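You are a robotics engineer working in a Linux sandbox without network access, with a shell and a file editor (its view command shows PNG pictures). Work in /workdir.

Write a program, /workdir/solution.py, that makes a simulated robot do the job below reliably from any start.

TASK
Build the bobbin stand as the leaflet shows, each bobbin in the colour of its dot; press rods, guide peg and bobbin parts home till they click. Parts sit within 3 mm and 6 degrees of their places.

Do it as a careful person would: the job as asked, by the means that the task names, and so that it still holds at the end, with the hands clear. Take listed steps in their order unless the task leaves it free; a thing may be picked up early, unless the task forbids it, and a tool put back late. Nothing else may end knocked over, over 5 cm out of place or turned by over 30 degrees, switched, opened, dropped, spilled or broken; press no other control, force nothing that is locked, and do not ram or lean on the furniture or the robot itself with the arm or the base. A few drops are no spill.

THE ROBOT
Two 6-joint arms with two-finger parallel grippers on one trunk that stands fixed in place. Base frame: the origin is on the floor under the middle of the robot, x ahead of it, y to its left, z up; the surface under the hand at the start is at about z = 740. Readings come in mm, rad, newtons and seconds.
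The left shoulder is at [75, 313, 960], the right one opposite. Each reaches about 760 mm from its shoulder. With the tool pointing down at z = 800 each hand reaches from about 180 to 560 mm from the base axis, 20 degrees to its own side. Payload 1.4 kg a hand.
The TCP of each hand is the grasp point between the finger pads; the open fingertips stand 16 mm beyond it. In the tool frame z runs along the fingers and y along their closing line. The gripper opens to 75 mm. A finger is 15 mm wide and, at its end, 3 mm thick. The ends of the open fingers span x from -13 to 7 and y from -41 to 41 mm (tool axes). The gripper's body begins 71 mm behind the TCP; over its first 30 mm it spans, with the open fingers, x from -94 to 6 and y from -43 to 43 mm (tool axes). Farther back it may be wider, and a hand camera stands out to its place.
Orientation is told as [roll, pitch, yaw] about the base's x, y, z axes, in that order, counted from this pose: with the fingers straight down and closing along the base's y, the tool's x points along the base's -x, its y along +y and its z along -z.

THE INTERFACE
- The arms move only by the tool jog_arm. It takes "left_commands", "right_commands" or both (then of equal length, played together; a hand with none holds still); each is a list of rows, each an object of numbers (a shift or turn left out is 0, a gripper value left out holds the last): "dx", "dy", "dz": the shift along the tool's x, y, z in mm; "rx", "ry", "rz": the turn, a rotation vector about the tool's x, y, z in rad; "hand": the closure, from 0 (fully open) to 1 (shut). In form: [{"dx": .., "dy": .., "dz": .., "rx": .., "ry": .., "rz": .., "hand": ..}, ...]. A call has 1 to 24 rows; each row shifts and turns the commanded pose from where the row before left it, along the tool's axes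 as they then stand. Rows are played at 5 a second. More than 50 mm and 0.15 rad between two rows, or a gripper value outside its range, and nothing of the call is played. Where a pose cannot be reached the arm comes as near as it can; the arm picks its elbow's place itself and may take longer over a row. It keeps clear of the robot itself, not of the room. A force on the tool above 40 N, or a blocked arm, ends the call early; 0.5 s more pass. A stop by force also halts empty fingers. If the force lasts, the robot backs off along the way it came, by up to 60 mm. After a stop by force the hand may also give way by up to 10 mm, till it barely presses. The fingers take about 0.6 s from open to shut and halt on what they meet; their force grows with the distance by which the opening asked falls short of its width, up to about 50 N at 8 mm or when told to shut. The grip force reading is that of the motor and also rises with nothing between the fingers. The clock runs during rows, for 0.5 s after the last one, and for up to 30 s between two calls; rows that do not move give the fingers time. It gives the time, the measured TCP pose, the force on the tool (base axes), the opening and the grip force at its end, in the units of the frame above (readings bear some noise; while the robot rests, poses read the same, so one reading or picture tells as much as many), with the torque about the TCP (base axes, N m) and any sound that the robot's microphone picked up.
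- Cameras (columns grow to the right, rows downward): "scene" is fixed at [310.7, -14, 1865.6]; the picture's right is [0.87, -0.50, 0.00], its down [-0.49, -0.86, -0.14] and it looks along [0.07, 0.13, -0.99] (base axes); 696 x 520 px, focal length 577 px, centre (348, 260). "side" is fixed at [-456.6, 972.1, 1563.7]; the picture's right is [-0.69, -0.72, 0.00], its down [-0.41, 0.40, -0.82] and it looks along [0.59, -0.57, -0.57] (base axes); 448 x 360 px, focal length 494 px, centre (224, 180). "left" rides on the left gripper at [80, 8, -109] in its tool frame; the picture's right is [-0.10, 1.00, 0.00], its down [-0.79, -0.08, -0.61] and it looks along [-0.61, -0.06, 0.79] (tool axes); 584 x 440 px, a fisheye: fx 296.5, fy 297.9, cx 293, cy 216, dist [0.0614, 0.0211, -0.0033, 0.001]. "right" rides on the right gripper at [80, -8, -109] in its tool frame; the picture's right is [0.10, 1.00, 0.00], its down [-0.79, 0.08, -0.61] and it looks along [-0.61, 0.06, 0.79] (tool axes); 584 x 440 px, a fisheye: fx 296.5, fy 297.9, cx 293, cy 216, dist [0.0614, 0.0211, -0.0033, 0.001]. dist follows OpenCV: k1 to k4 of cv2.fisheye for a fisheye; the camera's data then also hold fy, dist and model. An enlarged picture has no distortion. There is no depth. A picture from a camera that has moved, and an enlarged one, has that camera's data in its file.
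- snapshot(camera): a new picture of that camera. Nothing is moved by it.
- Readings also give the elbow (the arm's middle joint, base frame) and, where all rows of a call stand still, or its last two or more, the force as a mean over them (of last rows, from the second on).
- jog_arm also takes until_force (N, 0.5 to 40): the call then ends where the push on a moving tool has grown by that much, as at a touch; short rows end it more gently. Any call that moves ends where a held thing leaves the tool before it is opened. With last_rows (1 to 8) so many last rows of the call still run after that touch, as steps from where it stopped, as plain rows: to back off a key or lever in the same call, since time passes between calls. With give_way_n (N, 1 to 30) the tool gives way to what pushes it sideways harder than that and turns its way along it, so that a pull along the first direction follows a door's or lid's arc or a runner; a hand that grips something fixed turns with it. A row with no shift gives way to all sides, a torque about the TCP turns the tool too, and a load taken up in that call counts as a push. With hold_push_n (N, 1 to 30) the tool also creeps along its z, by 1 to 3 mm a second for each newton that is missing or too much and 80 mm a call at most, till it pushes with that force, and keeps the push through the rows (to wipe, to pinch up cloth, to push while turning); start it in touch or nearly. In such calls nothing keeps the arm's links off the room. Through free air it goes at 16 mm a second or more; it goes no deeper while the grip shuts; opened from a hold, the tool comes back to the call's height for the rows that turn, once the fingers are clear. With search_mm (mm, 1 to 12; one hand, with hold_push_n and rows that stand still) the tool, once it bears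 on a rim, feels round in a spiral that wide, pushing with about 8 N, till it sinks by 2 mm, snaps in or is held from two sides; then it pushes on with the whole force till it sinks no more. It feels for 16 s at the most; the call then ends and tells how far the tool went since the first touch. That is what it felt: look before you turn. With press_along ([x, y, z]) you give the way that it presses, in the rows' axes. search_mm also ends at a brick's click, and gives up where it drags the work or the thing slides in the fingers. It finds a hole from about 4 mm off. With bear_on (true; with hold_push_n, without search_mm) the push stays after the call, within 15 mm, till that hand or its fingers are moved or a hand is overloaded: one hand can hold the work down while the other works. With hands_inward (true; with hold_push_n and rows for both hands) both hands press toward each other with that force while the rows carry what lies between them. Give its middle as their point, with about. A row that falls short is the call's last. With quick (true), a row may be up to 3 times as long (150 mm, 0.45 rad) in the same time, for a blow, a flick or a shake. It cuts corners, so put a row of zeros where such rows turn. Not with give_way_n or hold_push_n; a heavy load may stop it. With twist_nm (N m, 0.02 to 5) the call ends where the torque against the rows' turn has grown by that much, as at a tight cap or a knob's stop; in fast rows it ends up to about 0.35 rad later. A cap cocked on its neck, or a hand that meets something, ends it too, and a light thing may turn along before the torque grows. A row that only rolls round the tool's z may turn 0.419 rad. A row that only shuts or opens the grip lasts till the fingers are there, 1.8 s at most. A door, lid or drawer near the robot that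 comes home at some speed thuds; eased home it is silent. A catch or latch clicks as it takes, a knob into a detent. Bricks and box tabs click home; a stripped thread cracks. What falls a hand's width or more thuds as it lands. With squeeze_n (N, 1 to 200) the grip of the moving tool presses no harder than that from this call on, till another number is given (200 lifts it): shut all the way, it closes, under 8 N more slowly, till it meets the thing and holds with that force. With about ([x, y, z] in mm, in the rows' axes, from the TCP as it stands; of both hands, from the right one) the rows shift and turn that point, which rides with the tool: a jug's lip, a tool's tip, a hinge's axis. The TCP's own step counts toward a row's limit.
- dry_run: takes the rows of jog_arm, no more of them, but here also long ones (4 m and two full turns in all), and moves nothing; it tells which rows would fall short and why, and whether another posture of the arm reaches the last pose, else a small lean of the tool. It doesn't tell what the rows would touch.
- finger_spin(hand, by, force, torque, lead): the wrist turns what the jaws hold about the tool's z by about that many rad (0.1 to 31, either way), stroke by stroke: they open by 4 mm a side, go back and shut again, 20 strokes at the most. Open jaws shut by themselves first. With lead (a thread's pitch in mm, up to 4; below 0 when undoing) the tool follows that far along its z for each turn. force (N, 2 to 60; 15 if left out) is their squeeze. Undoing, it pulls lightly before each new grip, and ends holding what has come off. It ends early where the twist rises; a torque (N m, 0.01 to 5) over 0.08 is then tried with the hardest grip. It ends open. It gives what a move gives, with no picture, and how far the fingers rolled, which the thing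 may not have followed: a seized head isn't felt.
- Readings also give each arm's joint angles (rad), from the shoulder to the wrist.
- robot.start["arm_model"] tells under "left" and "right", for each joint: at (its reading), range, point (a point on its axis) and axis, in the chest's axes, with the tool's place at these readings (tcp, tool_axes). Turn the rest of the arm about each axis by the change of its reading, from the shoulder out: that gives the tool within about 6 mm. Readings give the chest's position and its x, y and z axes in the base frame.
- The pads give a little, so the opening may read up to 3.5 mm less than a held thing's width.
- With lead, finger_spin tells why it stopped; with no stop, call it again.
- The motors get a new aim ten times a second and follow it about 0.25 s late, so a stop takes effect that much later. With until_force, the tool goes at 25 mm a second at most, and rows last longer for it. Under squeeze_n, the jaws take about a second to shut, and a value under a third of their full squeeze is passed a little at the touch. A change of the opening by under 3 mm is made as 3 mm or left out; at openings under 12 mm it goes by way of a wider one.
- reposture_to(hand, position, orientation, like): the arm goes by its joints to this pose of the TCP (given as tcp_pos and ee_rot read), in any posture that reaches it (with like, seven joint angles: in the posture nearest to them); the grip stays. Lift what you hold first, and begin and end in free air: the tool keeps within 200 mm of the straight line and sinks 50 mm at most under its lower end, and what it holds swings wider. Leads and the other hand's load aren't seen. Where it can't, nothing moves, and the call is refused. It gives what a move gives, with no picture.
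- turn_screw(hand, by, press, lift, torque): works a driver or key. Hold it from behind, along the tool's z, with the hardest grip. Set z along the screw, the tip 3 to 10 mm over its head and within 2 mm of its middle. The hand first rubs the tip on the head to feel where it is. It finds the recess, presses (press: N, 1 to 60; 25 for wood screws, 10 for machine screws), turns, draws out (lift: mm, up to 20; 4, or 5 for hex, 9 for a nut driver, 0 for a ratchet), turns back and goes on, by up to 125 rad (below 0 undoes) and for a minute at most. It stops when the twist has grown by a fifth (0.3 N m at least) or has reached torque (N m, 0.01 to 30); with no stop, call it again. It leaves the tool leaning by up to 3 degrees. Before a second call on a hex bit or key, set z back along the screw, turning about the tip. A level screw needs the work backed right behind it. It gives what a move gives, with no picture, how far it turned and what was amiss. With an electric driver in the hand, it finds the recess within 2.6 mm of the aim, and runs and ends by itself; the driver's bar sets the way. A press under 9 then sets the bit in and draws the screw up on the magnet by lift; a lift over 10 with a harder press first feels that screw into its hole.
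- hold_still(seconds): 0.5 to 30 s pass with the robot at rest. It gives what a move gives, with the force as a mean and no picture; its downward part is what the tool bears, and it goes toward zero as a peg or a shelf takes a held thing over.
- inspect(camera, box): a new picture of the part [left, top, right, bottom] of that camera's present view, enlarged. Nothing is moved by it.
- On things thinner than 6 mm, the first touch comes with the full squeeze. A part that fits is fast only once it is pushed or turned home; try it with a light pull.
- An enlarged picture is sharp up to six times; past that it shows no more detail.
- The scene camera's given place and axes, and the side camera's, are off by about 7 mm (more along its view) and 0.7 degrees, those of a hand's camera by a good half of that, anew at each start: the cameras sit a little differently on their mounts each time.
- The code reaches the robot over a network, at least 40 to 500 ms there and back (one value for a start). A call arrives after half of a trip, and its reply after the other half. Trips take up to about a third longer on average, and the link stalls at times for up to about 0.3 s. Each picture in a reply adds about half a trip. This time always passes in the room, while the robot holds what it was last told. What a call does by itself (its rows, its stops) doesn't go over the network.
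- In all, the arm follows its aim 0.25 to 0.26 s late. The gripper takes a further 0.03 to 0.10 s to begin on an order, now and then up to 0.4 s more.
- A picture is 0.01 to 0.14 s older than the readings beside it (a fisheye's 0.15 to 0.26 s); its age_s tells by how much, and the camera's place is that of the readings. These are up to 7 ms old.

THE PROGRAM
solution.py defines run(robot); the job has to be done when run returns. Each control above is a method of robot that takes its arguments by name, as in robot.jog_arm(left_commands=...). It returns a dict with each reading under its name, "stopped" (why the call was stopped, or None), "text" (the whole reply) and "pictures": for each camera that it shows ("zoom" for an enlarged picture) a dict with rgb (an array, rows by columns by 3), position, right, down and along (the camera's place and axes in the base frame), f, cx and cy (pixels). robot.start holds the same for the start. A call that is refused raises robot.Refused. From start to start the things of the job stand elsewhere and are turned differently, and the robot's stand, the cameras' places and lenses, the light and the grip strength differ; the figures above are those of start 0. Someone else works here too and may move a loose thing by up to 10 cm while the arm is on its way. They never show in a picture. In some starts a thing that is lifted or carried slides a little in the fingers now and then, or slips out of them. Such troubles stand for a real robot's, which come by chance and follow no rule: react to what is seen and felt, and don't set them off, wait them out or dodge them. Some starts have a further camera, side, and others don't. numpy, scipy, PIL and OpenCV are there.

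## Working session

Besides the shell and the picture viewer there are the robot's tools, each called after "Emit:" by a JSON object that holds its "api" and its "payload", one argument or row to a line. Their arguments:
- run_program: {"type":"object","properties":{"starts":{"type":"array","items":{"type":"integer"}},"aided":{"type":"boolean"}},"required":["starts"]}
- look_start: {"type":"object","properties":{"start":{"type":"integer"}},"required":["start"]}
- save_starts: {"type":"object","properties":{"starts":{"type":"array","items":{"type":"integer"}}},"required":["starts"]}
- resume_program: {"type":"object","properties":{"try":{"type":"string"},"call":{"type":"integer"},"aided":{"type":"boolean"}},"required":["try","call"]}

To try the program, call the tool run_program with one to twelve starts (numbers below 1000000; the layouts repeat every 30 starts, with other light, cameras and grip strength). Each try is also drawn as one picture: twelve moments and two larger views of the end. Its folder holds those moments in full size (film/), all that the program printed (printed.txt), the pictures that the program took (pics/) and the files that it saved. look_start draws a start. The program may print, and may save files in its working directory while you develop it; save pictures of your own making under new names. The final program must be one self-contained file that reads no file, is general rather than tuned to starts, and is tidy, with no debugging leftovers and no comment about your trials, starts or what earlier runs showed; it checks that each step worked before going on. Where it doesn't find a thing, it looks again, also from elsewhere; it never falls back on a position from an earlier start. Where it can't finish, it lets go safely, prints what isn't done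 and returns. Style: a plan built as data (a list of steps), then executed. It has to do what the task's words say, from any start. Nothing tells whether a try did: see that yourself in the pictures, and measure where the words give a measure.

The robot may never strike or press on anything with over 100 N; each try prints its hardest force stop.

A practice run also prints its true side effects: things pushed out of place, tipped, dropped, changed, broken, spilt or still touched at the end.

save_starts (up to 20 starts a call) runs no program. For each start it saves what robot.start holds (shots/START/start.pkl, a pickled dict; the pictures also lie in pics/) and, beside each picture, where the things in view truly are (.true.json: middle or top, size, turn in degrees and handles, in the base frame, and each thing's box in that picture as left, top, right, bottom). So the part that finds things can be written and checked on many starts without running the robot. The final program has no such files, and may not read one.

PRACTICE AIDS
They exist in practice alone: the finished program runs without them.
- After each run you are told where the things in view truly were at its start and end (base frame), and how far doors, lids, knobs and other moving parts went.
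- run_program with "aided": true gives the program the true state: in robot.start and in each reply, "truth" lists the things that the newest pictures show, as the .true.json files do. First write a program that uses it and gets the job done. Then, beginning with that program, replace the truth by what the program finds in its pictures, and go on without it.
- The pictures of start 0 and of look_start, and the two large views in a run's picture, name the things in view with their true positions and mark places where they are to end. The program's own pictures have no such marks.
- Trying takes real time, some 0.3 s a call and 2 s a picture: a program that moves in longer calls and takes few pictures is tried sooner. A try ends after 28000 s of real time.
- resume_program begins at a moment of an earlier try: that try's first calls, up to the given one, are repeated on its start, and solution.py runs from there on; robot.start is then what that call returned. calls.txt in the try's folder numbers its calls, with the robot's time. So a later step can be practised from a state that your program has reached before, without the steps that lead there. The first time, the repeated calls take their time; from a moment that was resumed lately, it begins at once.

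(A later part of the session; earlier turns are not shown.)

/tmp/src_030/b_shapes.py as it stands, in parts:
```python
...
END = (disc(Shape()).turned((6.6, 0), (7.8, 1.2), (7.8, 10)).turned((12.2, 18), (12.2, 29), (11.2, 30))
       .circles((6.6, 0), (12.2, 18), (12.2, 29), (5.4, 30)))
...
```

```bash
cd /workdir && cat src/b_shapes.py src/d_model.py; cat dev/xt.py; cat dev/x11.py
```

```text
# -------------------------------------------------------------------- shapes

class Shape:
    """A solid made of convex pieces, with the edges that a camera can see of it."""

    def __init__(self):
        self.pieces, self.rings, self.lines, self.flanks, self.creases = [], [], [], [], []

    def hull(self, corners):
        corners = np.asarray(corners, float)
        bounds = np.r_[np.c_[np.eye(3), -corners.max(0)], np.c_[-np.eye(3), corners.min(0)]]
        self.pieces.append((np.unique(np.r_[ConvexHull(corners).equations, bounds].round(6), axis=0), corners))
        return self

    def box(self, low, high, edges=True):
        corners = np.array(list(itertools.product(*zip(low, high))), float)
        if edges:
            self.lines += [(a, b) for a, b in itertools.combinations(corners, 2) if (a != b).sum() == 1]
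        return self.hull(corners)

    def frame(self, x, y, z):
        corners = np.array([(-x, -y, z), (x, -y, z), (x, y, z), (-x, y, z)], float)
        self.lines += list(zip(corners, np.roll(corners, 1, 0)))
        return self

    def turned(self, *profile):
        """Adds a convex piece of revolution about z, given by (radius, height) from below."""
        self.flanks += list(zip(profile, profile[1:]))
        self.creases += list(zip(profile, profile[1:], profile[2:]))
        return self.hull(np.vstack([circle((0, 0, z), r, 20)[0] for r, z in profile]))

    def circles(self, *rings, at=(0, 0)):
        self.rings += [(np.array([*at, z], float), r) for r, z in rings]
        return self

    def edges(self, eye, step):
        """Points and tangents along all edges and along the outline as seen from eye."""
        found = [circle(c, r, max(12, int(2 * np.pi * r / step))) for c, r in self.rings]
        for below, (r, z), above in self.creases:
            if not any(c[2] == z and radius == r for c, radius in self.rings):
                points, tangents = circle(UP * z, r, max(12, int(2 * np.pi * r / step)))
                out, up = points[:, :2] @ eye[:2] / r - r, eye[2] - z
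                turning = np.prod([out * (z1 - z) - up * (r1 - r) for r1, z1 in (below, above)], 0) > 0
                found.append((points[turning], tangents[turning]))
        lines = list(self.lines)
        for (r0, z0), (r1, z1) in self.flanks:
            cosine = (r0 + (r1 - r0) / (z1 - z0) * (eye[2] - z0)) / max(norm(eye[:2]), 1e-6)
            if abs(cosine) < 1 and z1 - z0 > 1.5:
                for a in heading(eye) + np.arccos(cosine) * np.array([-1, 1]):
                    lines.append([np.array([r * np.cos(a), r * np.sin(a), z]) for r, z in ((r0, z0), (r1, z1))])
        for a, b in lines:
            n = max(2, int(norm(b - a) / step))
            found.append((a + np.outer((np.arange(n) + 0.5) / n, b - a), np.tile(unit(b - a), (n, 1))))
        return tuple(np.vstack(part) for part in zip(*found))

    def hides(self, eye, points, grow=0.0):
        """Which of the points lie behind the solid as seen from eye."""
        hidden = np.zeros(len(points), bool)
        rays = points - eye
        for planes, _ in self.pieces:
            outside, slope = planes[:, :3] @ eye + planes[:, 3] - grow, rays @ planes[:, :3].T
            meet = -outside / np.where(np.abs(slope) < 1e-9, 1e-9, slope)
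            enter = np.where(slope < 0, meet, 0).max(1)
            hidden |= enter < np.minimum(np.where(slope < 0, 1, meet).min(1), 1)
        return hidden

    def gap(self, points, enough):
        """A lower bound of the distance to the nearest of the points, or enough if that is less."""
        for planes, corners in self.pieces:
            near = points[((points > corners.min(0) - enough) & (points < corners.max(0) + enough)).all(1)]
            if len(near):
                enough = min(enough, (near @ planes[:, :3].T + planes[:, 3]).max(1).min())
        return enough

    def corners(self):
        return np.vstack([corners for _, corners in self.pieces])

    def skin(self):
        """Points all over the surface, a few millimetres apart."""
        step = np.clip(np.ptp(self.corners, axis=0).max() / 50, 4, 7)
        points = []
        for _, corners in self.pieces:
            for face in corners[ConvexHull(corners).simplices]:
                n = int(norm(face - np.roll(face, 1, 0), axis=1).max() / (0.6 * step)) + 1
                shares = np.array([(i, j, n - i - j) for i in range(n + 1) for j in range(n + 1 - i)]) / n
                points.append(shares @ face)
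        points = np.vstack(points)
        return points[np.unique(np.floor(points / step + 0.5), axis=0, return_index=True)[1]]


def circle(centre, radius, n):
    a = np.arange(n) * 2 * np.pi / n
    out = np.c_[np.cos(a), np.sin(a), 0 * a]
    return centre + radius * out, np.cross(UP, out)


ROD_HOLES = [np.array([x, 16.0, 0]) for x in (-88, 0, 88)]
DOTS = [np.array([x, -40.0, 0.5]) for x in (-88, 0, 88)]
PEG_HOLE = np.array([44.0, -40.0, 0])


def plank_shape():
    shape = Shape().box((-135, -60, -30), (135, 60, 0), edges=False).frame(135, 60, 0)
    shape.lines += [(np.array([x, y, -26.0]), np.array([x, y, -1.0])) for x in (-135, 135) for y in (-60, 60)]
    shape.circles((5.1, 0), at=PEG_HOLE[:2])
    for hole, dot in zip(ROD_HOLES, DOTS):
        shape.circles((4.6, 0), at=hole[:2]).circles((9, dot[2]), at=dot[:2])
    return shape


def disc(shape):
    return shape.turned((29, 10), (30, 11), (30, 17), (29, 18)).circles((30, 11), (30, 17), (29, 18))


def tray_shape():
    shape = Shape()
    for s in (1, -1):
        shape.box(*np.sort([(s * 125, -170, 0), (s * 130, 170, 12)], 0), edges=False)
        shape.box(*np.sort([(-130, s * 165, 0), (130, s * 170, 12)], 0), edges=False)
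    return shape.frame(130, 170, 12).frame(125, 165, 12)


def finger_pieces(shape, sign=1, half=0.0):
    """Adds one finger, its outline given as x, z and the y of its inner and outer faces."""
    tip, neck = [(7, 16, 0, 3), (-4, 16, 0, 3)], [(7, -10, 0.5, 7.3), (-29, -10, 1, 7.3)]
    waist = [(7, -36, 1, 18), (-56, -36, 2, 14)]
    heel = [(7, -50, 1.5, 24), (-94, -52, 2, 22), (7, -64, 2, 24), (-94, -64, 2, 24)]
    for outline in (tip + neck, neck + waist, waist + heel):
        shape.hull([(x, sign * (half + y), z) for x, z, *faces in outline for y in faces])
    return shape


def hand_body():
    return Shape().box((-94, -48, -98), (8, 48, -64), edges=False).box((-88, -31, -195), (-13, 31, -98), edges=False)


def palm_shape():
    """The gripper's body and motor, and the camera on its stalk."""
    cube = np.array(list(itertools.product((-13, 13), (-21, 21), (-13, 13))))
    return hand_body().box((-14, -12, -125), (75, 12, -113)).hull(cube @ rot(EY * 0.657) + (86, 0, -122))


@functools.lru_cache(None)
def gripper_shape(width):
    """What a gripper at an opening hides from a camera."""
    return finger_pieces(finger_pieces(hand_body(), 1, width / 2), -1, width / 2)


def finger_outline(width):
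    """The edges of the fingers that stand against the background in their own camera's picture."""
    shape = Shape()
    lines = [((-6, -0.15, 14), (-37.9, 1.56, -20)), ((7, 3.3, 14), (7, 7.04, -7)), ((7, 8.38, -13), (7, 21.84, -45)),
             ((6.3, 0.3, 16), (6.3, 2.3, 16)), ((5, 0.23, 16), (-3, 0.23, 16))]
    shape.lines = [(np.array(line) + (0, width / 2, 0)) * (1, sign, 1) for line in lines for sign in (1, -1)]
    return shape


FINGER, PALM = finger_pieces(Shape()), palm_shape()
PLANK = plank_shape()
DISC_TRAY = tray_shape()
CORE_TRAY = tray_shape().box((-92, 106, 6), (92, 134, 30))
RACK_HOLES = [np.array([x, 120.0, 6]) for x in (-80, -30, 20, 80)]
STAND = Shape().box((20, -435, 800), (165, 435, 897)).box((-90, -45, 897), (10, 45, 1300))
STAND.box((15, 255, 897), (110, 345, 1000)).box((15, -345, 897), (110, -255, 1000))
LEAFLET = Shape().hull([(x, y, z) for x, z in ((0, 0), (150, 260), (200, 0)) for y in (-210, 210)])
RAIL = Shape().box((-105, -11, 0), (105, 11, 20))
ROD = Shape().turned((3, 0), (4, 1), (4, 147), (3, 148)).circles((3, 0), (3, 148))
PEG = (Shape().turned((3.2, 0), (4.4, 1.4), (4.4, 12.9)).turned((8.9, 12.9), (8.9, 27), (5.4, 38.9))
       .turned((5.4, 38.9), (8.9, 51.4), (8.9, 56.5), (7.3, 59.3), (4, 60.7), (1, 61)).circles((3.2, 0), (4.4, 1.4), (8.9, 12.9)))
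WHORL = (disc(Shape()).turned((20, 0), (20, 4), (17, 10)).turned((7.8, 18), (7.8, 26.8), (6.6, 28))
         .circles((20, 0), (7.8, 18), (7.8, 26.8), (5, 28)))
END = (disc(Shape()).turned((6.6, 0), (7.8, 1.2), (7.8, 10)).turned((12.2, 18), (12.2, 29), (11.2, 30))
       .circles((6.6, 0), (12.2, 18), (12.2, 29), (5.4, 30)))
CORE = (Shape().turned((11.5, 0), (12, 0.5), (12, 69.5), (11.5, 70)).turned((15.9, 8), (16.55, 8.7), (16.55, 61.3), (15.9, 62))
        .circles((12, 0.5), (8.6, 0), (15.9, 8), (15.9, 62), (12, 69.5), (8.6, 70)))


# --------------------------------------------------------------- calibration

class ArmModel:
    """Where a tool truly is for given joint readings, learned from looks at the plank.

    The unknowns are the errors of the arm's base and of the hand, the joints' zero errors,
    their sag under the links' weight, and the play of the first joint.
    """

    SCALE = np.r_[[15] * 3, [0.015] * 3, [3] * 3, [0.01] * 3, [0.025] * 6,
                  [0.0005, 0.001, 0.003, 0.006, 0.002], 0.001]
    USUAL = np.r_[8, 0, 0, 0, -0.012, 0, [0] * 9, 0.03, 0, 0, [0.0005, 0.0007, 0.007, 0.012, 0], -0.0015]
    TYPICAL = np.array([0, 0.5, 1.7, 0.5, 1.57, 0])

    def __init__(self, side, mount):
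        self.side, self.mount, self.looks = side, mount, []
        self.adopt(np.zeros(len(self.SCALE)))

    def adopt(self, errors):
        self.errors, self.values = errors, self.USUAL + errors * self.SCALE
        self.base = shift(*column(self.side)) @ twist(self.values[:6]) @ shift(*-column(self.side))
        self.hand, self.sag = twist(self.values[6:12]), np.r_[0, self.values[18:23]]
        self.usual = self.offsets(self.TYPICAL)

    def offsets(self, q, way=0.0):
        return self.values[12:18] + self.sag * weight_torques(self.side, q) + np.r_[self.values[23] * way, np.zeros(5)]

    def tool(self, q, way=0.0):
        return self.base @ forward(self.side, q + self.offsets(q, way)) @ self.hand

    def links(self, q):
        """Points along the axis of the upper arm, and along those of the forearm and wrist."""
        shoulder, elbow, fore, wrist = apply(self.base, chain(self.side, q + self.usual)[0])
        return np.linspace(shoulder, elbow, 9), np.r_[np.linspace(elbow, fore, 9), np.linspace(fore, wrist, 3)]

    def rough(self, T):
        """The joint readings for a true pose or a stack of them, with the usual sag."""
        return joints(self.side, inv(self.base) @ T @ inv(self.hand)) - self.usual

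    def readings(self, T, way=0.0):
        """The joint readings at which the tool truly has the pose T."""
        q = self.rough(T)
        true = q + self.usual
        for _ in range(3):
            q = true - self.offsets(q, way)
        return q

    def learn(self, q, way, camera, plank):
        """Adds a look in which the plank, seen from the pose camera, was aligned as the body plank."""
        back = np.kron(np.eye(2), plank.pose[:3, :3].T)
        noise = back @ (plank.covariance + spread(0.4, 0.1)) @ back.T
        self.looks.append((q, way, inv(camera) @ plank.pose, np.linalg.cholesky(np.linalg.inv(noise)).T))

    def misfits(self, plank, errors):
        self.adopt(errors)
        return np.array([weight @ untwist(inv(plank) @ self.tool(q, way) @ self.mount @ seen)
                         for q, way, seen, weight in self.looks])

    def solve(self, plank):
        errors = self.errors
        for _ in range(3):
            misfit = self.misfits(plank, errors)
            trust = np.repeat(1 / np.sqrt(1 + (misfit ** 2).sum(1) / 25), 6)
            slopes = np.array([(self.misfits(plank, errors + 1e-4 * e) - misfit).ravel() * trust / 1e-4
                               for e in np.eye(len(errors))])
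            information = slopes @ slopes.T + np.eye(len(errors))
            errors = errors - np.linalg.solve(information, slopes @ (misfit.ravel() * trust) + errors)
        return norm(self.misfits(plank, errors), axis=1)
CALLS=[0]
def tilt_of(T): return round(np.degrees(np.arctan2(-T[2,0],-T[2,2])))
class Counted:
    def __init__(s,r): s.r=r; s.Refused=r.Refused; s.start=dict(r.start)
    def __getattr__(s,k):
        def f(**a):
            CALLS[0]+=1; return getattr(s.r,k)(**a)
        return f
def named_():
    N={k:v for k,v in globals().items() if isinstance(v,(Shape,Kind)) or isinstance(v,type) and v.__module__==Shape.__module__ or v is FIXED or v is UNFIXED}
    N.update({f'PLAN{i}':s for i,s in enumerate(PLAN)}); return N
def checkpoint(job):
    ids={id(v):k for k,v in named_().items()}
    class P(pickle.Pickler):
        def persistent_id(s,o):
            if isinstance(o,Counted): return 'robot'
            if isinstance(o,np.ndarray) and o.size>100000: return 'big'
            return ids.get(id(o))
    with open(f'c{CALLS[0]:04d}.pkl','wb') as f: P(f).dump(job)
    trace('CHECKPOINT',CALLS[0],'cpu',round(time.process_time()))
def unpickle(folder,call,R=None):
    N=named_(); N.update(robot=R,big=None)
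    class U(pickle.Unpickler):
        def persistent_load(s,k): return N[k]
    job=U(open(f'/workdir/runs/{folder}/c{call:04d}.pkl','rb')).load()
    for p in job.bench.parts: p.views=[]
    return job
def restore(robot,folder,call):
    CALLS[0]=call; return unpickle(folder,call,Counted(robot))
run_=run
def run(robot): run_(Counted(robot))
def run(robot):
    job=restore(robot,'030_start10',926)
    def lead(g):
        arm=g.arm
        try:
            for gate in g.gates: g.thread(gate)
            def yaws():
                T={t['name']:t for t in arm.rig.robot.snapshot(camera='scene')['truth']}
                e,c=[T.get(f'{g.part.colour} bobbin {k}',{}).get('yaw',np.nan) for k in ('end','core')]; return e,c,(e-c)%360
            def spin(a,h):
                c=g.seat
                for k in range(int(abs(a)/.2)+1):
                    g.part.pose=shift(*c)@flat(0,0,0,a/(int(abs(a)/.2)+1))@shift(*-c)@g.part.pose; arm.straight(g.tool(h),step=8)
            def test(tag):
                arm.straight(g.tool(12),step=3,rest=1)
                for k in range(3):
                    arm.straight(g.tool(1),step=2); g.bear(4)
                    if g.height()>6.5: g.bear(5,2)
                    h=g.height(); g.bear(0)
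                    if h<6.5: break
                    arm.straight(g.tool(12),step=3); g.look(10)
                trace('TEST',g.part.colour,tag,round(h,1),yaws(),g.clicked); arm.straight(g.tool(12),step=3)
            arm.straight(g.tool(12),step=3)
            for half in (0,1):
                if half==0: spin(-1.4,12)
                for k in range(9):
                    if k: spin(np.radians(20),12)
                    if k%3==0: g.look(10)
                    test(f'{half} {k}')
                if half==0:
                    g.dip(10,(0,0)); g.bear(4); g.bear(0); arm.open(45); spin(-2.79,2)
                    arm.settle(g.tool(g.height()-2),1); arm.open(0); g.look(0); arm.straight(g.tool(12),step=3); spin(np.radians(20),12)
        except Trouble as t: trace('TEST trouble',t)
        arm.open(45); arm.held.seated=True; Hand(g.bench,arm).release(45)
        raise SystemError
    Guide.lead=lead
    for col in ('teal','orange'):
        job.todo=[s for s in PLAN if s.kind is END_KIND and s.colour==col]; job.errand=None
        try: job.advance()
        except SystemError: pass
```

```bash
cd /workdir && grep -a "TEST" runs/034_start10/trace.txt; ls runs | tail -12; cat tr.sh; cat build.py; cat dev/trace.py
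```

```text
TEST teal 0 0 4.5 (-39.0, -125.0, 86.0) False
TEST teal 0 1 4.7 (-19.0, -105.0, 86.0) False
TEST teal 0 2 4.7 (1.0, -85.0, 86.0) False
TEST teal 0 3 4.4 (19.0, -67.0, 86.0) False
TEST teal 0 4 4.5 (38.0, -48.0, 86.0) False
TEST teal 0 5 4.4 (58.0, -28.0, 86.0) False
TEST teal 0 6 4.7 (77.0, -9.0, 86.0) False
TEST teal 0 7 4.7 (98.0, 11.0, 87.0) False
TEST teal 0 8 5.8 (113.0, 27.0, 86.0) False
TEST teal 1 0 4.4 (113.0, 26.0, 87.0) False
TEST teal 1 1 4.6 (133.0, 46.0, 87.0) False
TEST teal 1 2 4.5 (153.0, 65.0, 88.0) False
TEST teal 1 3 4.2 (172.0, 85.0, 87.0) False
TEST teal 1 4 4.3 (-168.0, 105.0, 87.0) False
TEST teal 1 5 4.3 (-148.0, 125.0, 87.0) False
TEST teal 1 6 4.7 (-128.0, 145.0, 87.0) False
TEST teal 1 7 4.5 (-112.0, 160.0, 88.0) False
TEST teal 1 8 5.1 (-96.0, 176.0, 88.0) False
TEST orange 0 0 -0.2 (37.0, -106.0, 143.0) False
TEST orange 0 1 7.7 (58.0, -116.0, 174.0) False
TEST orange 0 2 6.5 (78.0, -96.0, 174.0) False
TEST orange 0 3 6.4 (98.0, -76.0, 174.0) False
TEST orange 0 4 6.5 (121.0, -54.0, 175.0) False
TEST orange 0 5 6.4 (141.0, -34.0, 175.0) False
TEST orange 0 6 6.5 (161.0, -14.0, 175.0) False
TEST orange 0 7 6.2 (-179.0, 5.0, 176.0) False
TEST orange 0 8 5.8 (-159.0, 25.0, 176.0) False
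TEST orange 1 0 4.8 (-179.0, 5.0, 176.0) False
TEST orange 1 1 4.8 (-159.0, 24.0, 177.0) False
TEST orange 1 2 5.0 (-139.0, 44.0, 177.0) False
TEST orange 1 3 5.2 (-119.0, 64.0, 177.0) False
TEST orange 1 4 4.8 (-99.0, 84.0, 177.0) False
TEST orange 1 5 5.0 (-79.0, 104.0, 177.0) False
TEST orange 1 6 4.7 (-59.0, 124.0, 177.0) False
TEST orange 1 7 4.6 (-39.0, 144.0, 177.0) False
TEST orange 1 8 4.6 (-19.0, 164.0, 177.0) False
027_start3
028_start0
028_start10
028_start3
029_start0
030_start0
030_start10
030_start3
031_start10
032_start10
033_start10
034_start10
#!/bin/bash
# tr.sh run_startN [from-pattern] [lines] : compact trace
sed -n "/${2:-.}/,\$p" /workdir/runs/$1*/trace.txt | grep -v -e '^settle' -e '^lift' -e 'spare$' -e 'taken$' | sed 's/  */ /g; s/\[ /[/g; s/ \]/]/g' | awk '/^ pic/{printf " #%s",$2;next}{printf "\n%s",$0}' | cut -c1-150 | head -${3:-60}; echo
#!/usr/bin/env python3
"""build.py [final | dev files...]: concatenates src/ into solution.py"""
import glob, sys
text=''.join(open(f).read() for f in sorted(glob.glob('/workdir/src/[a-z]*_*.py')))
if sys.argv[1:]==['final']:
    text=''.join(l for l in text.splitlines(True) if not l.rstrip().endswith('#dev'))
else:
    text+='\n'+open('/workdir/dev/trace.py').read()+''.join('\n'+open(f).read() for f in sys.argv[1:])
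compile(text,'solution.py','exec'); open('/workdir/solution.py','w').write(text); print(len(text.splitlines()),'lines')
import pickle, time
np.set_printoptions(precision=2, suppress=True, linewidth=170)
def deg(v): return np.r_[v[:3],np.degrees(v[3:])]
def trace(*a):
    with open('trace.txt','a') as f: print(*[round(x,2) if isinstance(x,float) else x for x in a],file=f)
def draw(v,bodies,k=1,col=None,box=None):
    im=cv2.resize(np.clip(v.rgb[...,::-1],0,255).astype(np.uint8),None,fx=k,fy=k,interpolation=cv2.INTER_CUBIC)
    for i,b in enumerate(bodies):
        if b.spread is None or not (b.shape.rings or b.shape.lines or b.shape.flanks): continue
        P,u,n,g=visible_edges(v,b,bodies)
        for p in u: cv2.circle(im,tuple(int(x*16) for x in (p+.5)*k-.5),12,col or [(0,255,0),(255,255,0),(0,255,255),(0,0,255)][i%4],-1,cv2.LINE_AA,4)
    return im
SHOT=[0]
def show(tag,views,bodies):
    SHOT[0]+=1; trace('   pic',SHOT[0]); ims=[draw(v,bodies) for v in views]; H=max(i.shape[0] for i in ims)
    if len(ims)>4: ims=[cv2.resize(i,None,fx=.7,fy=.7,interpolation=cv2.INTER_AREA) for i in ims]; H=ims[0].shape[0]
    cv2.imwrite(f'v{SHOT[0]:03d}_{tag.replace(" ","_")}.jpg',np.hstack([np.pad(i,((0,H-i.shape[0]),(0,0),(0,0))) for i in ims]),[1,88])
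def true_pose(t):
    n=t['name']; c=np.array(t['centre']); y=np.radians(t['yaw'])
    if 'plank' in n: return flat(*c[:2],770,y)
    if 'tray' in n: return flat(*c[:2],740,y)
    return flat(*c,y)@pose(rot(-EX*np.radians(t['tilt'])))@shift(0,0,-t['size'][2]/2)
def true_kind(n):
    return next((k for k in (ROD_KIND,CORE_KIND,PEG_KIND,WHORL_KIND,END_KIND,RAIL_KIND) if n.endswith(k.name)),None)
LOG=[]
```

```bash
cd /workdir && cat src/c_vision.py src/g_find.py
```

```text
# -------------------------------------------------------------------- vision

class View:
    """A picture with its lens, the pose of its camera, and the hands that may hide things in it."""

    def __init__(self, picture, camera=None, hands=(), mat=None):
        self.rgb = picture["rgb"].astype(np.float32)
        self.light = (self.rgb / 255) ** 2.2
        self.size = np.array(self.rgb.shape[1::-1])
        told = pose(orthogonal(np.array([picture[k] for k in ("right", "down", "along")]).T), picture["position"])
        self.camera = told if camera is None else camera
        self.fisheye = picture.get("dist")
        self.focal = np.array([picture["f"], picture.get("fy", picture["f"])])
        self.centre = np.array([picture["cx"], picture["cy"]]) - (0.5 if self.fisheye is None else 0.7)
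        self.riders, self.mat = [(hand.shape, inv(self.camera) @ hand.pose) for hand in hands], mat

    @property
    def hands(self):
        return [Body(shape, self.camera @ at) for shape, at in self.riders]

    def project(self, points, camera=None):
        X = apply(inv(self.camera if camera is None else camera), points)
        if self.fisheye is None:
            return self.centre + self.focal * X[..., :2] / np.maximum(X[..., 2:], 1e-3)
        r = np.maximum(norm(X[..., :2], axis=-1, keepdims=True), 1e-9)
        off = np.arctan2(r, X[..., 2:])
        return self.centre + self.focal * X[..., :2] * off * np.polyval([*self.fisheye[::-1], 1], off ** 2) / r

    def shows(self, pixels, border=3):
        return ((pixels > border) & (pixels < self.size - 1 - border)).all(-1)

    def sample(self, image, pixels):
        grid = np.asarray(pixels, np.float32).reshape(-1, 2)
        rows = np.resize(grid, (len(grid) // 1024 + 1, 1024, 2))
        values = cv2.remap(image, rows, None, cv2.INTER_LINEAR, borderMode=cv2.BORDER_REPLICATE)
        return values.reshape((-1,) + image.shape[2:])[:len(grid)].reshape(pixels.shape[:-1] + image.shape[2:])

    def contrast(self, pixels, normals, reach):
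        """The strength of edges along each normal, in half pixels from -reach to reach."""
        along = np.arange(-reach - 0.75, reach + 1, 0.5)
        line = pixels[:, None] + along[:, None] * normals[:, None]
        tangents = (normals[:, ::-1] * [1, -1])[:, None]
        light = sum(self.sample(self.light, line + k * tangents) for k in (-2, -1, 0, 1, 2)) / 5
        level = cv2.blur(light.max(-1), (12, 1))[:, 1:-2]
        return norm(light[:, 3:] - light[:, :-3], axis=-1) * 77 / (level + 0.01) ** 0.545


class Body:
    """A shape at a pose. spread is how far it may be off, as a covariance about pivot."""

    def __init__(self, shape, at, spread=None, pivot=(0, 0, 0)):
        self.shape, self.pose, self.spread, self.pivot = shape, at, spread, np.asarray(pivot, float)
        self.match = self.seen = 0.0

    def hides(self, eye, points, grow):
        back = inv(self.pose)
        return self.shape.hides(apply(back, eye), apply(back, points), grow)


def spread(mm, degrees, axes=np.eye(3)):
    both = np.kron(np.eye(2), axes)
    return both @ np.diag(np.r_[np.ones(3) * mm, np.radians(np.ones(3) * degrees)] ** 2) @ both.T


FIXED = spread(0, 0)


def visible_edges(view, body, others):
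    """The body's edge points in sight: places, pixels, normals, and normal pixels per mm."""
    eye = view.camera[:3, 3]
    local_eye = apply(inv(body.pose), eye)
    step = np.clip(7 * norm(local_eye) / view.focal[0], 1.2, 6)
    points, tangents = body.shape.edges(local_eye, step)
    keep = ~body.shape.hides(local_eye, points, -0.15)
    points, tangents = apply(body.pose, points[keep]), tangents[keep] @ body.pose[:3, :3].T
    keep = view.shows(view.project(points)) & (norm(np.cross(tangents, unit(points - eye)), axis=1) > 0.15)
    for other in (*view.hands, *others):
        if other is not body and keep.any():
            keep[keep] = ~other.hides(eye, points[keep], 0.3)
    points, tangents = points[keep], tangents[keep]
    pixels = view.project(points)
    slopes = np.stack([view.project(points + 0.01 * e) - pixels for e in np.eye(3)], -1) / 0.01
    normals = unit(np.einsum("nij,nj->ni", slopes, tangents))[:, ::-1] * [1, -1]
    return points, pixels, normals, np.einsum("ni,nij->nj", normals, slopes)


def edge_peaks(strength):
    """Sub-pixel places of the peaks in each row of strength, and their weights (0 elsewhere)."""
    a, b, c = strength[:, :-2], strength[:, 1:-1], strength[:, 2:]
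    places = (np.arange(b.shape[1]) - (b.shape[1] - 1) / 2) / 2
    places = places + 0.25 * np.clip((a - c) / np.minimum(a - 2 * b + c, -1e-6), -1, 1)
    nearby = cv2.dilate(b, np.ones((1, 17)))
    return places, ((b >= a) & (b > c)) * b ** 2 / (b ** 2 + 7.0 ** 2) * np.sqrt(b / (nearby + 1e-6))


def best_guess(slopes, weights, mean, covariance, rng):
    """A random search, narrowing step by step, for the shift that lays most points on edges."""
    prior, middle, rows = np.linalg.inv(covariance), (weights.shape[1] - 1) / 2, np.arange(len(slopes))
    centres, scatter = mean[None], covariance
    for _ in range(7):
        width = np.clip(0.5 * np.sqrt(np.median(np.einsum("ni,ij,nj->n", slopes, scatter, slopes))), 1, 12)
        kernel = np.exp(-0.5 * (np.arange(-int(2 * width), int(2 * width) + 1) / width) ** 2)
        padded = np.pad(weights, ((0, 0), (len(kernel) // 2,) * 2))
        score = np.max([k * padded[:, i:i + weights.shape[1]] for i, k in enumerate(kernel)], 0)
        tries = rng.multivariate_normal(0 * mean, scatter, 1200) + centres[rng.integers(len(centres), size=1200)]
        index = np.clip(np.rint(2 * tries @ slopes.T + middle).astype(int), 0, weights.shape[1] - 1)
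        merit = score[rows, index].sum(1) - 0.7 * np.einsum("ni,ij,nj->n", tries - mean, prior, tries - mean)
        centres = tries[np.argsort(-merit)[:40]]
        scatter = 0.15 * np.cov(centres.T) + 0.15 * scatter
    return centres[0]


def align(views, bodies, loose=(), reaches=(12, 4, 2, 2), search=False):
    """Moves the bodies that have a spread until their edges lie on those in the pictures.

    Bodies without a spread only hide things, and FIXED ones serve as landmarks. loose lists
    (views, spread) of cameras that may move too. Sets each body's match (the share of its edges
    that were found) and its covariance.
    """
    shown = sorted((b for b in bodies if b.spread is not None), key=lambda b: b.spread is FIXED)
    free = [b for b in shown if b.spread is not FIXED]
    spreads = [b.spread for b in free] + [s for _, s in loose]
    n = 6 * len(spreads)
    covariance, total = np.zeros((n, n)), np.zeros(n)
    for i, s in enumerate(spreads):
        covariance[6 * i:6 * i + 6, 6 * i:6 * i + 6] = s
    prior = np.linalg.inv(covariance)
    for stage, reach in enumerate(reaches):
        pivots = [apply(b.pose, b.pivot) for b in free] + [group[0].camera[:3, 3] for group, _ in loose]
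        slopes, strength, owner = [], [], []
        for view, (i, body) in itertools.product(views, enumerate(shown)):
            points, pixels, normals, gain = visible_edges(view, body, bodies)
            if len(points):
                block = np.zeros((len(points), n))
                movers = [(i, 1)] * (i < len(free)) + [(len(free) + k, -1) for k, (group, _) in enumerate(loose) if view in group]
                for k, sign in movers:
                    block[:, 6 * k:6 * k + 6] = sign * np.c_[gain, np.cross(points - pivots[k], gain)]
                slopes.append(block)
                strength.append(view.contrast(pixels, normals, reach))
                owner += [i] * len(points)
        if len(owner) < 12:
            for body in shown:
                body.match = body.seen = 0.0
            return
        slopes, owner = np.vstack(slopes), np.array(owner)
        places, weights = edge_peaks(np.vstack(strength))
        x, rows, widths = np.zeros(n), np.arange(len(owner)), np.geomspace(reach / 1.5, max(reach / 8, 0.4), 6)
        if search and stage == 0:
            thin = slice(None, None, len(owner) // 400 + 1)
            x = best_guess(slopes[thin], weights[thin], -total, covariance, np.random.default_rng(0))
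            widths = (2, 1.5, 1)
        for width in widths:
            like = weights / (1 + ((places - (slopes @ x)[:, None]) / width) ** 2) ** 2
            pick = like.argmax(1)
            w = 0.3 * like[rows, pick] / width ** 2
            information = slopes.T @ (slopes * w[:, None]) + prior
            x = np.linalg.solve(information, slopes.T @ (w * places[rows, pick]) - prior @ total)
        total += x
        moves = [shift(*p) @ twist(v) @ shift(*-p) for p, v in zip(pivots, x.reshape(-1, 6))]
        for body, move in zip(free, moves):
            body.pose = move @ body.pose
        for (group, _), move in zip(loose, moves[len(free):]):
            for view in group:
                view.camera = move @ view.camera
    hit = (np.abs(places[rows, pick] - slopes @ x) < 1.0) & (weights[rows, pick] > 0.3)
    for i, body in enumerate(shown):
        body.seen = (owner == i).sum()
        body.match = hit[owner == i].sum() / max(body.seen, 1)
        body.covariance = np.linalg.inv(information)[6 * i:6 * i + 6, 6 * i:6 * i + 6]


# ------------------------------------------------------------ finding things

COLOURS = ("orange", "teal", "purple")
CELL = 2.0
FIELD = np.array([[100.0, -650.0], [900.0, 820.0]])


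def ramp(value, low, high):
    return np.clip((value - low) / (high - low), 0, 1)


def tones(view):
    """Logarithmic redness, blueness and brightness of each pixel."""
    r, g, b = np.log(cv2.GaussianBlur(view.rgb, (0, 0), 0.6) + 8).transpose(2, 0, 1)
    return np.dstack([r - g, b - g, np.max([r, g, b], 0)])


def mat_tone(view):
    """The tones of the green table mat, which serve as this picture's white balance."""
    x, y = np.meshgrid(np.arange(260, 620, 5.0), np.arange(-400, 650, 5.0))
    pixels = view.project(np.stack([x, y, 0 * x + TABLE], -1))
    seen = view.sample(tones(view), pixels[view.shows(pixels)])
    seen = seen[seen[:, 2] > np.percentile(seen[:, 2], 70) - 0.6]
    return np.median(seen[np.argsort(seen[:, 0] + seen[:, 1])[:len(seen) // 3 + 1]], 0)


def materials(view):
    """For each material, how much each pixel looks like it (0 to 1)."""
    red, blue, bright = np.float32(tones(view) - view.mat).transpose(2, 0, 1)
    on_mat = (np.hypot(red, blue) < 0.03) & (np.abs(bright) < 0.5)
    bright = bright - np.median(np.r_[bright[on_mat], np.zeros(3000, np.float32)])
    burnt = ramp(view.rgb, 238, 252).transpose(2, 0, 1)
    hot, yellow = red + 0.3 * burnt[0] - 0.1 * burnt[1], 0.1 * burnt[1] - blue
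    grey = np.maximum(ramp(np.hypot(red - 0.09, blue - 0.05), 0.24, 0.14), burnt.min(0))
    wide, narrow = (cv2.getStructuringElement(cv2.MORPH_ELLIPSE, (n, n)) for n in (29, 13))
    streak = cv2.morphologyEx(bright, cv2.MORPH_CLOSE, narrow) - cv2.morphologyEx(bright, cv2.MORPH_OPEN, narrow)
    return {"orange": ramp(hot, 0.28, 0.42) * ramp(blue, -0.05, -0.18),
            "teal": ramp(red, -0.15, -0.35),
            "purple": ramp(blue, 0.18, 0.35) * ramp(red, 0.1, 0.25),
            "beech": ramp(hot + yellow, 0.12, 0.3) * ramp(yellow, 0.02, 0.12) * ramp(red, 0.55, 0.4) * ramp(bright, -0.3, 0.1),
            "walnut": ramp(red, 0.08, 0.2) * ramp(np.abs(blue + 0.05), 0.3, 0.2),
            "white": grey * ramp(bright, 0.1, 0.6),
            "ivory": grey * ramp(bright, 0.0, 0.3) * ramp(cv2.morphologyEx(bright, cv2.MORPH_TOPHAT, wide), 0.08, 0.25),
            "steel": grey * np.maximum(ramp(streak, 0.08, 0.25), ramp(red, 0.1, 0.16)),
            "lit": ramp(bright, -0.75, -0.55)}


def unhidden(view, bodies):
    """A mask of the pixels that none of the bodies covers."""
    mask = np.ones(view.rgb.shape[:2], np.float32)
    for body in bodies:
        for _, corners in body.shape.pieces:
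            corners = apply(body.pose, corners)
            if apply(inv(view.camera), corners)[:, 2].min() > 10:
                cv2.fillConvexPoly(mask, cv2.convexHull(view.project(corners).astype(np.int32)), 0)
    return mask


class Survey:
    """Maps of the table from above, one for each material and height, merged from several views."""

    def __init__(self, views, covers=()):
        self.views, self.sources, self.maps = views, [], {}
        for view in views:
            looks = materials(view)
            looks["lit"] *= unhidden(view, (*view.hands, *covers))
            self.sources.append((view, looks))
        self.grid = np.stack(np.meshgrid(*(np.arange(*span, CELL) for span in FIELD.T), indexing="ij"), -1)

    def map(self, material, height):
        if (material, height) not in self.maps:
            points = np.dstack([self.grid, np.full(self.grid.shape[:2], height)])
            total, weight = 0.0, 0.02
            for view, looks in self.sources:
                pixels, rays = view.project(points), points - view.camera[:3, 3]
                lit, value = view.sample(np.dstack([looks["lit"], looks[material]]), pixels).transpose(2, 0, 1)
                distance = norm(rays, axis=-1)
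                share = lit * view.shows(pixels) * np.minimum(view.focal[0] / distance, 1) * (rays[..., 2] / distance) ** 4
                total, weight = total + share * value, weight + share
            self.maps[material, height] = np.pad(np.float32(total / weight), 150)
        return self.maps[material, height]

    def search(self, template, yaws, region=FIELD, count=3, own=None):
        """The best places (score, x, y, yaw) of a template: rows of material (None: own), height, points, weight."""
        (x0, y0), (x1, y1) = ((np.clip(region, *FIELD) - FIELD[0]) / CELL).astype(int)
        scores = np.zeros((len(yaws), x1 - x0, y1 - y0), np.float32)
        for score, yaw in zip(scores, yaws):
            for material, height, points, weight in template:
                image = self.map(material or own, height)
                steps = np.rint(points @ rot(UP * yaw)[:2, :2].T / CELL).astype(int) + 150
                score += sum(image[x0 + i:x1 + i, y0 + j:y1 + j] for i, j in steps) * (weight / len(points))
        best, found = scores.max(0), []
        for _ in range(count):
            i, j = np.unravel_index(best.argmax(), best.shape)
            found.append((float(best[i, j]), *self.grid[x0 + i, y0 + j], yaws[scores[:, i, j].argmax()]))
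            cv2.circle(best, (int(j), int(i)), 12, -9, -1)
        return found


def ring(radius, at=(0, 0), n=16):
    return circle(0, radius, n)[0][:, :2] + at[:2]


def patch(x, y, nx, ny, at=(0, 0)):
    return np.array(list(itertools.product(np.linspace(-x, x, nx), np.linspace(-y, y, ny)))) + at


def border(x, y, nx, ny, at=(0, 0)):
    return np.r_[patch(x, y, nx, 2, at), patch(x, y, 2, ny + 2, at)[np.arange(2 * ny + 4) % (ny + 2) % (ny + 1) > 0]]


def degrees(*span):
    return np.radians(np.arange(*span))


PLANK_TEMPLATE = [("walnut", PLANK_TOP, border(128, 53, 10, 4), 0.5), ("walnut", PLANK_TOP, border(147, 72, 10, 4), -0.5)]
PLANK_TEMPLATE += [(colour, PLANK_TOP, ring(radius, dot, 6), weight) for colour, dot in zip(COLOURS, DOTS)
                   for radius, weight in ((4, 0.2), (16, -0.2))]
RIM_TEMPLATE = [("beech", 750.0, border(127.5, 167.5, 14, 16), 1.3), ("beech", 750.0, border(141, 181, 7, 8), -1)]
RACK_TEMPLATE = [("beech", 768.0, patch(86, 8, 12, 2, (0, 120)), 0.4)] + [(*row[:3], row[3] * 0.6) for row in RIM_TEMPLATE]
LEAFLET_TEMPLATE = [("white", TABLE + up * 0.866, patch(0, 200, 1, 12, (up / 2, 0)), weight)
                    for up, weight in ((8, 0.6), (60, 0.4))] + [("white", TABLE, patch(0, 200, 1, 12, (-15, 0)), -1)]


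def fit(views, body, covers):
    """Aligns a body with the three views that show it best."""
    counts = [len(visible_edges(view, body, covers)[0]) for view in views]
    best = [copy.copy(views[i]) for i in np.argsort(counts)[::-1][:3]]
    align(best[:1], [body, *covers], reaches=(12, 5), search=True)
    align(best, [body, *covers], [([view], spread(1.0, 0.25)) for view in best[1:]], reaches=(7, 3, 2))
    return body.match
```

```bash
cd /workdir
ls runs/030_start0 | grep -v -e '^v' | head -60; head -c 1500 runs/030_start0/calls.txt; grep -n -a "TROUBLE\|===" runs/030_start0/trace.txt
```

```text
c0089.pkl
c0102.pkl
c0140.pkl
c0156.pkl
c0189.pkl
c0205.pkl
c0234.pkl
c0250.pkl
c0281.pkl
c0296.pkl
c0336.pkl
c0356.pkl
c0420.pkl
c0436.pkl
c0561.pkl
c0576.pkl
calls.txt
film
film.png
pics
printed.txt
solution.py
trace.txt
1 0.1 s snapshot
2 3.5 s jog_arm
3 3.6 s snapshot
4 6.1 s jog_arm
5 6.2 s snapshot
6 6.9 s snapshot
7 7.3 s snapshot
8 10.2 s jog_arm
9 10.3 s snapshot
10 10.4 s snapshot
11 16.8 s jog_arm
12 18.3 s jog_arm
13 18.4 s snapshot
14 18.6 s snapshot
15 22.4 s jog_arm
16 22.5 s snapshot
17 22.7 s snapshot
18 28.8 s jog_arm
19 30.4 s jog_arm
20 30.5 s snapshot
21 30.7 s snapshot
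22 34.9 s jog_arm
23 34.9 s snapshot
24 35.1 s snapshot
25 39.5 s jog_arm
26 39.6 s snapshot
27 39.8 s snapshot
28 43.8 s jog_arm
29 43.8 s snapshot
30 44.0 s snapshot
31 48.5 s jog_arm
32 48.6 s snapshot
33 48.8 s snapshot
34 49.5 s snapshot
35 52.5 s jog_arm
36 52.5 s snapshot
37 53.6 s jog_arm
38 57.3 s jog_arm
39 57.4 s snapshot
40 63.9 s jog_arm
41 64.0 s snapshot
42 66.7 s jog_arm
43 66.8 s snapshot
44 69.6 s jog_arm
45 69.7 s snapshot
46 72.5 s jog_arm
47 72.6 s snapshot
48 80.7 s jog_arm
49 80.7 s snapshot
50 84.1 s jog_arm
51 84.2 s snapshot
52 84.4 s snapshot
53 88.6 s jog_arm
54 88.7 s snapshot
55 88.8 s snapshot
56 94.9 s jog_arm
57 95.9 s jog_arm
58 96.0 s snapshot
59 96.1 s snapshot
60 100.8 s jog_arm
61 100.9 s snapshot
62 101.0 s snapshot
63 106.1 s jog_arm
64 106.2 s snapshot
65 106.3 s snapshot
66 110.3 s jog_arm
67 110.4 s snapshot
68 110.6 s snapshot
69 114.0 s jog_arm
70 114.1 s snapshot
71 114.3 s snapshot
72 119.2 s jog_arm
73 119.3 s snapshot
74 119.5 s snapshot
75 120.2 s snapshot
76 121.2 s jog_arm
77 125.9 s jog_arm
78 126.0 s snapshot
79 130.3 s jog_arm
80 130.4 s snapshot
81 134.126:=== guide peg right -1.84 -27 62 seat 149.6
177:=== rod right -0.58 45 45 seat 227.6
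228:=== rod right -0.54 35 35 seat 290.2
276:=== rod right -0.51 55 55 seat 343.1
324:=== purple whorl left -0.87 -14 -15 seat 396.4
379:=== teal whorl left -0.79 -15 -15 seat 477.1
414:TROUBLE something is in the way of the left hand
434:TROUBLE something is in the way of the left hand
454:TROUBLE something is in the way of the left hand
460:=== teal whorl left -0.74 -15 -15 seat 551.0
496:TROUBLE something is in the way of the left hand
543:TROUBLE the teal whorl does not go home
587:TROUBLE the teal whorl does not go home
593:=== teal whorl left -0.74 -15 -15 seat 680.4
628:TROUBLE something is in the way of the left hand
676:TROUBLE the teal whorl does not go home
724:TROUBLE the teal whorl does not go home
727:TROUBLE there is no free way for the left arm
730:TROUBLE there is no free way for the left arm
733:TROUBLE there is no free way for the left arm
734:TROUBLE there is no free way for the left arm
735:TROUBLE there is no free way for the left arm
736:TROUBLE there is no free way for the left arm
```

```bash
cd /workdir && sed -n 379,460p runs/030_start0/trace.txt | sed 's/  */ /g' | cut -c1-160
```

```text
=== teal whorl left -0.79 -15 -15 seat 477.1
round 0.94 121 [-0.43 0.48 0.23]
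 neighbour orange end 0.0 0.0
 neighbour purple end 0.78 114
sharpen teal whorl 0.92 0.92 458 [ 0.06 -0.66 0.43 -0.65 -1.19 0. ]
 pic 41
settle [ 1.54 -0.05 1.78 0.03 -0.13 -0.08] 2.35
settle [ 0.38 -0.66 0.26 -0.01 -0.13 0.03] 0.8
sharpen teal whorl 0.91 0.58 894 [-0.68 0.95 0.08 -0.02 0.05 0. ]
 pic 42
settle [ 0.22 -1.16 1.44 0.14 0.15 -0.07] 1.86
settle [ 0.3 -0.67 0.17 0.14 0.16 -0.03] 0.76
settle [ 1.15 -0.14 0.65 0.17 -0.01 -0.19] 1.33
settle [-0.18 -0.48 -0.21 0.02 -0.13 -0.08] 0.55
grip 14.6 [ 0.72 -0.38 0.93]
feel 0.91 381 [ 0.63 0.65 -0.01 -0.22 0.06 0.12]
 pic 43
CHECKPOINT 356 cpu 78
feel 0.95 382 [-0.02 0.01 0. 0.02 0.03 0.01]
 pic 44
watch -0.27 945 [318.17 118.01 984.6 ]
measure 0.89 844 0.93 191 [-2.1 -1.5 0.3 0. 0.2 -0.4] [ 0. 2.4 -0.6 -0.3 0. -0.1]
 pic 45
 in hand [ 0.01 0. 0. -0. -0.03 0.12]
 offset [[ 2.16 3.29 157.76]] [ 0.31 -0.02]
measure 0.91 838 0.93 191 [ 0.1 0. -0. -0. 0. 0. ] [-0. 0.1 0.1 0. 0. -0. ]
 pic 46
 in hand [-0.01 -0.01 0. -0.02 0.03 0.07]
 offset [[ 2.15 3.19 157.86]] [0.32 0.01]
settle [-3.15 1.57 25.42 0.31 -0.07 0.08] 25.65
settle [-3.15 1.57 25.42 0.31 -0.07 0.08] 25.65
settle [-3.15 1.57 25.42 0.31 -0.07 0.08] 25.65
settle [-3.17 1.47 25.42 0.31 -0.07 0.08] 25.64
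settle [-3.17 1.47 25.42 0.31 -0.07 0.08] 25.64
settle [-3.26 1.49 25.39 0.31 -0.07 0.08] 25.63
TROUBLE something is in the way of the left hand
plank 0.75 130
 plank moved by 1.53
feel 0.94 382 [-0.01 -0.02 -0.01 -0.04 0.04 -0.02]
 pic 47
watch -0.27 945 [318.17 118.01 984.6 ]
measure 0.89 841 0.96 191 [-2. -1.3 0.3 -0. 0.2 -0.3] [ 0.1 2.4 -0.3 -0.3 0. -0.1]
 pic 48
 in hand [ 0.01 0. 0.02 -0.01 -0.07 0.11]
 offset [[ 1.91 3.15 157.88]] [ 0.31 -0.01]
measure 0.9 837 0.95 191 [-0. -0.1 0.1 -0. -0. -0. ] [-0.1 0.1 -0.2 0. -0. -0.1]
 pic 49
 in hand [-0.01 0.01 -0.02 0.03 0.05 0.08]
 offset [[ 2. 3.12 157.81]] [0.32 0.03]
settle [-3.24 1.31 25.34 0.29 -0.09 0.08] 25.57
settle [-3.24 1.31 25.34 0.29 -0.09 0.08] 25.57
settle [-3.24 1.31 25.34 0.29 -0.09 0.08] 25.57
settle [-3.24 1.31 25.34 0.29 -0.09 0.08] 25.57
settle [-3.24 1.31 25.34 0.29 -0.09 0.08] 25.57
settle [-3.24 1.31 25.34 0.29 -0.09 0.08] 25.57
TROUBLE something is in the way of the left hand
plank 0.77 128
 plank moved by 1.55
feel 0.95 382 [-0.02 -0.01 -0. -0.03 0.04 -0.01]
 pic 50
watch -0.27 945 [318.17 118.01 984.6 ]
measure 0.91 837 0.97 191 [-1.7 -1.2 -0.1 -0. 0.2 -0.3] [-0.2 2.2 -0.8 -0.3 -0. -0.1]
 pic 51
 in hand [ 0.01 -0. 0.01 -0. -0.06 0.07]
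 offset [[ 1.69 3.02 158.35]] [ 0.27 -0.03]
measure 0.9 834 0.94 191 [-0.1 -0.1 0.3 0. 0. -0.1] [ 0. 0.1 0.2 0. 0. -0.1]
 pic 52
 in hand [ 0. -0. -0.01 -0.02 0.02 0.08]
 offset [[ 1.81 3.03 158.08]] [0.29 0.03]
settle [-3.44 1.16 25.57 0.27 -0.09 0.07] 25.82
settle [-3.44 1.16 25.57 0.27 -0.09 0.07] 25.82
settle [-3.44 1.16 25.57 0.27 -0.09 0.07] 25.82
settle [-3.44 1.16 25.57 0.27 -0.09 0.07] 25.82
settle [-3.43 1.2 25.54 0.16 -0.08 0.07] 25.79
settle [-3.43 1.2 25.54 0.16 -0.08 0.07] 25.79
TROUBLE something is in the way of the left hand
plank 0.75 126
 plank moved by 1.57
CHECKPOINT 420 cpu 86
plank 0.91 185
 plank moved by 0.99
=== teal whorl left -0.74 -15 -15 seat 551.0
```

```bash
cd /workdir && sed -n 436,475p runs/030_start0/calls.txt; sed -n 500,545p runs/030_start0/trace.txt | sed 's/  */ /g' | cut -c1-160; ls runs/030_start0/pics | tail -5
```

```text
436 566.7 s inspect
437 572.5 s jog_arm
438 574.7 s jog_arm
439 574.9 s inspect
440 580.6 s jog_arm
441 580.7 s snapshot
442 580.8 s inspect
443 580.9 s snapshot
444 581.1 s inspect
445 582.3 s jog_arm
446 582.4 s snapshot
447 582.5 s inspect
448 582.7 s snapshot
449 582.8 s inspect
450 584.0 s jog_arm
451 584.8 s jog_arm
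452 585.6 s jog_arm
453 586.5 s jog_arm
454 587.3 s jog_arm
455 588.1 s jog_arm
456 588.2 s snapshot
457 589.3 s jog_arm
458 589.3 s inspect
459 592.4 s jog_arm
460 592.5 s snapshot
461 592.6 s inspect
462 592.8 s snapshot
463 592.9 s inspect
464 595.0 s jog_arm
465 595.1 s snapshot
466 595.2 s inspect
467 595.4 s snapshot
468 595.5 s inspect
469 596.8 s jog_arm
470 597.6 s jog_arm
471 598.4 s jog_arm
472 599.2 s jog_arm
473 600.0 s jog_arm
474 601.6 s jog_arm
475 602.8 s jog_arm
 pic 59
watch -0.28 945 [318.17 118.01 984.6 ]
measure 0.88 971 0.96 194 [-1.5 -1.4 0.3 -0.2 0.2 -0.2] [-0.6 1.6 0.2 -0.4 0.3 -0.2]
 pic 60
 in hand [ 0.03 -0.09 0.01 -0.24 -0.12 0.05]
 offset [[ -0.45 0.17 160.86]] [0.06 0.04]
measure 0.89 1020 0.94 201 [ 0. 0. -0.1 0. 0.1 -0.1] [-0.3 0.1 -0.1 -0. 0. -0. ]
 pic 61
 in hand [-0.02 -0.02 0.04 -0. 0.04 0.07]
 offset [[ 0.43 -0.57 137.61]] [-0.19 0.35]
settle [-1.08 -0.07 0.89 -0.33 -0.27 -0.22] 1.52
settle [-0.98 0.04 0.8 -0.35 -0.28 -0.18] 1.41
settle [ 0.47 0.76 1.27 -0.07 -0.04 0.13] 1.56
settle [ 0.9 -0.3 -0.91 0.1 -0.04 0.14] 1.32
settle [ 0.41 -0.03 -0.82 -0. -0.04 0.09] 0.91
 dip 126.0 126.08 [0.5 1.3 0. ]
 dip 122.0 122.68 [ 0.3 -1. -0.6]
watch -0.06 3393 [263.29 173.09 934.69]
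measure 0.88 801 0.97 384 [-1. -0.2 0.6 0. -0. -0. ] [ 0.1 -0.3 1.7 -0.2 -0.1 -0.2]
 pic 62
 in hand [-0.04 0.17 -0.03 0.38 0.13 0.09]
 offset [[ -0.14 -0.06 111.08]] [-0.49 0.21]
 bear 4 0.0 [ -0.12 -0.02 110.88] [-0.6 -0.5 -0.2] False
 bear 8 0.0 [ -0.21 -0.01 110.88] [-0.4 0.4 -0.5] False
 bear 0 0.0 [ -0.21 -0.08 110.87] [-0.41 0.3 -0.45] False
measure 0.89 796 0.91 388 [ 0.1 -0.1 -0.1 -0. -0. -0. ] [ 0.1 -0.2 -0.2 -0.1 0. -0. ]
 pic 63
 in hand [ 0. -0.03 0.02 -0.08 -0.03 -0.02]
 offset [[ -0.22 -0.14 110.96]] [-0.4 0.17]
 bear 4 1.5 [ -0.22 -0.07 110.87] [ 0.6 -0.1 -0.5] False
 bear 8 1.5 [ -0.22 -0.07 110.87] [ 0.1 -0.3 0. ] False
 bear 0 0.0 [ -0.23 -0.13 110.87] [ 0.14 0.26 -0.04] False
measure 0.88 796 0.92 387 [ 0.1 0. -0. -0. -0. -0. ] [-0.1 0. -0.2 -0. 0. -0. ]
 pic 64
 in hand [-0. 0.02 -0.02 0.05 0.04 0.01]
 offset [[ -0.27 -0.23 110.91]] [-0.41 0.19]
 bear 4 3.0 [ -0.27 -0.18 110.82] [-0.1 1. -0.4] False
 bear 8 3.0 [ -0.27 -0.18 110.82] [-0.4 0.4 0.2] False
 bear 0 0.0 [ -0.27 -0.24 110.81] [-0.32 -0.22 0.17] False
measure 0.89 795 0.9 385 [ 0.1 0. -0.1 0. -0. 0. ] [-0. -0.1 -0.1 0. -0. 0.1]
 pic 65
 in hand [-0. -0.01 0.01 -0.03 -0. -0.01]
 offset [[ -0.29 -0.3 110.89]] [-0.4 0.18]
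TROUBLE the teal whorl does not go home
plank 0.86 142
 plank moved by 0.88
738_scene.png
744_scene.json
744_scene.png
750_scene.json
750_scene.png
```

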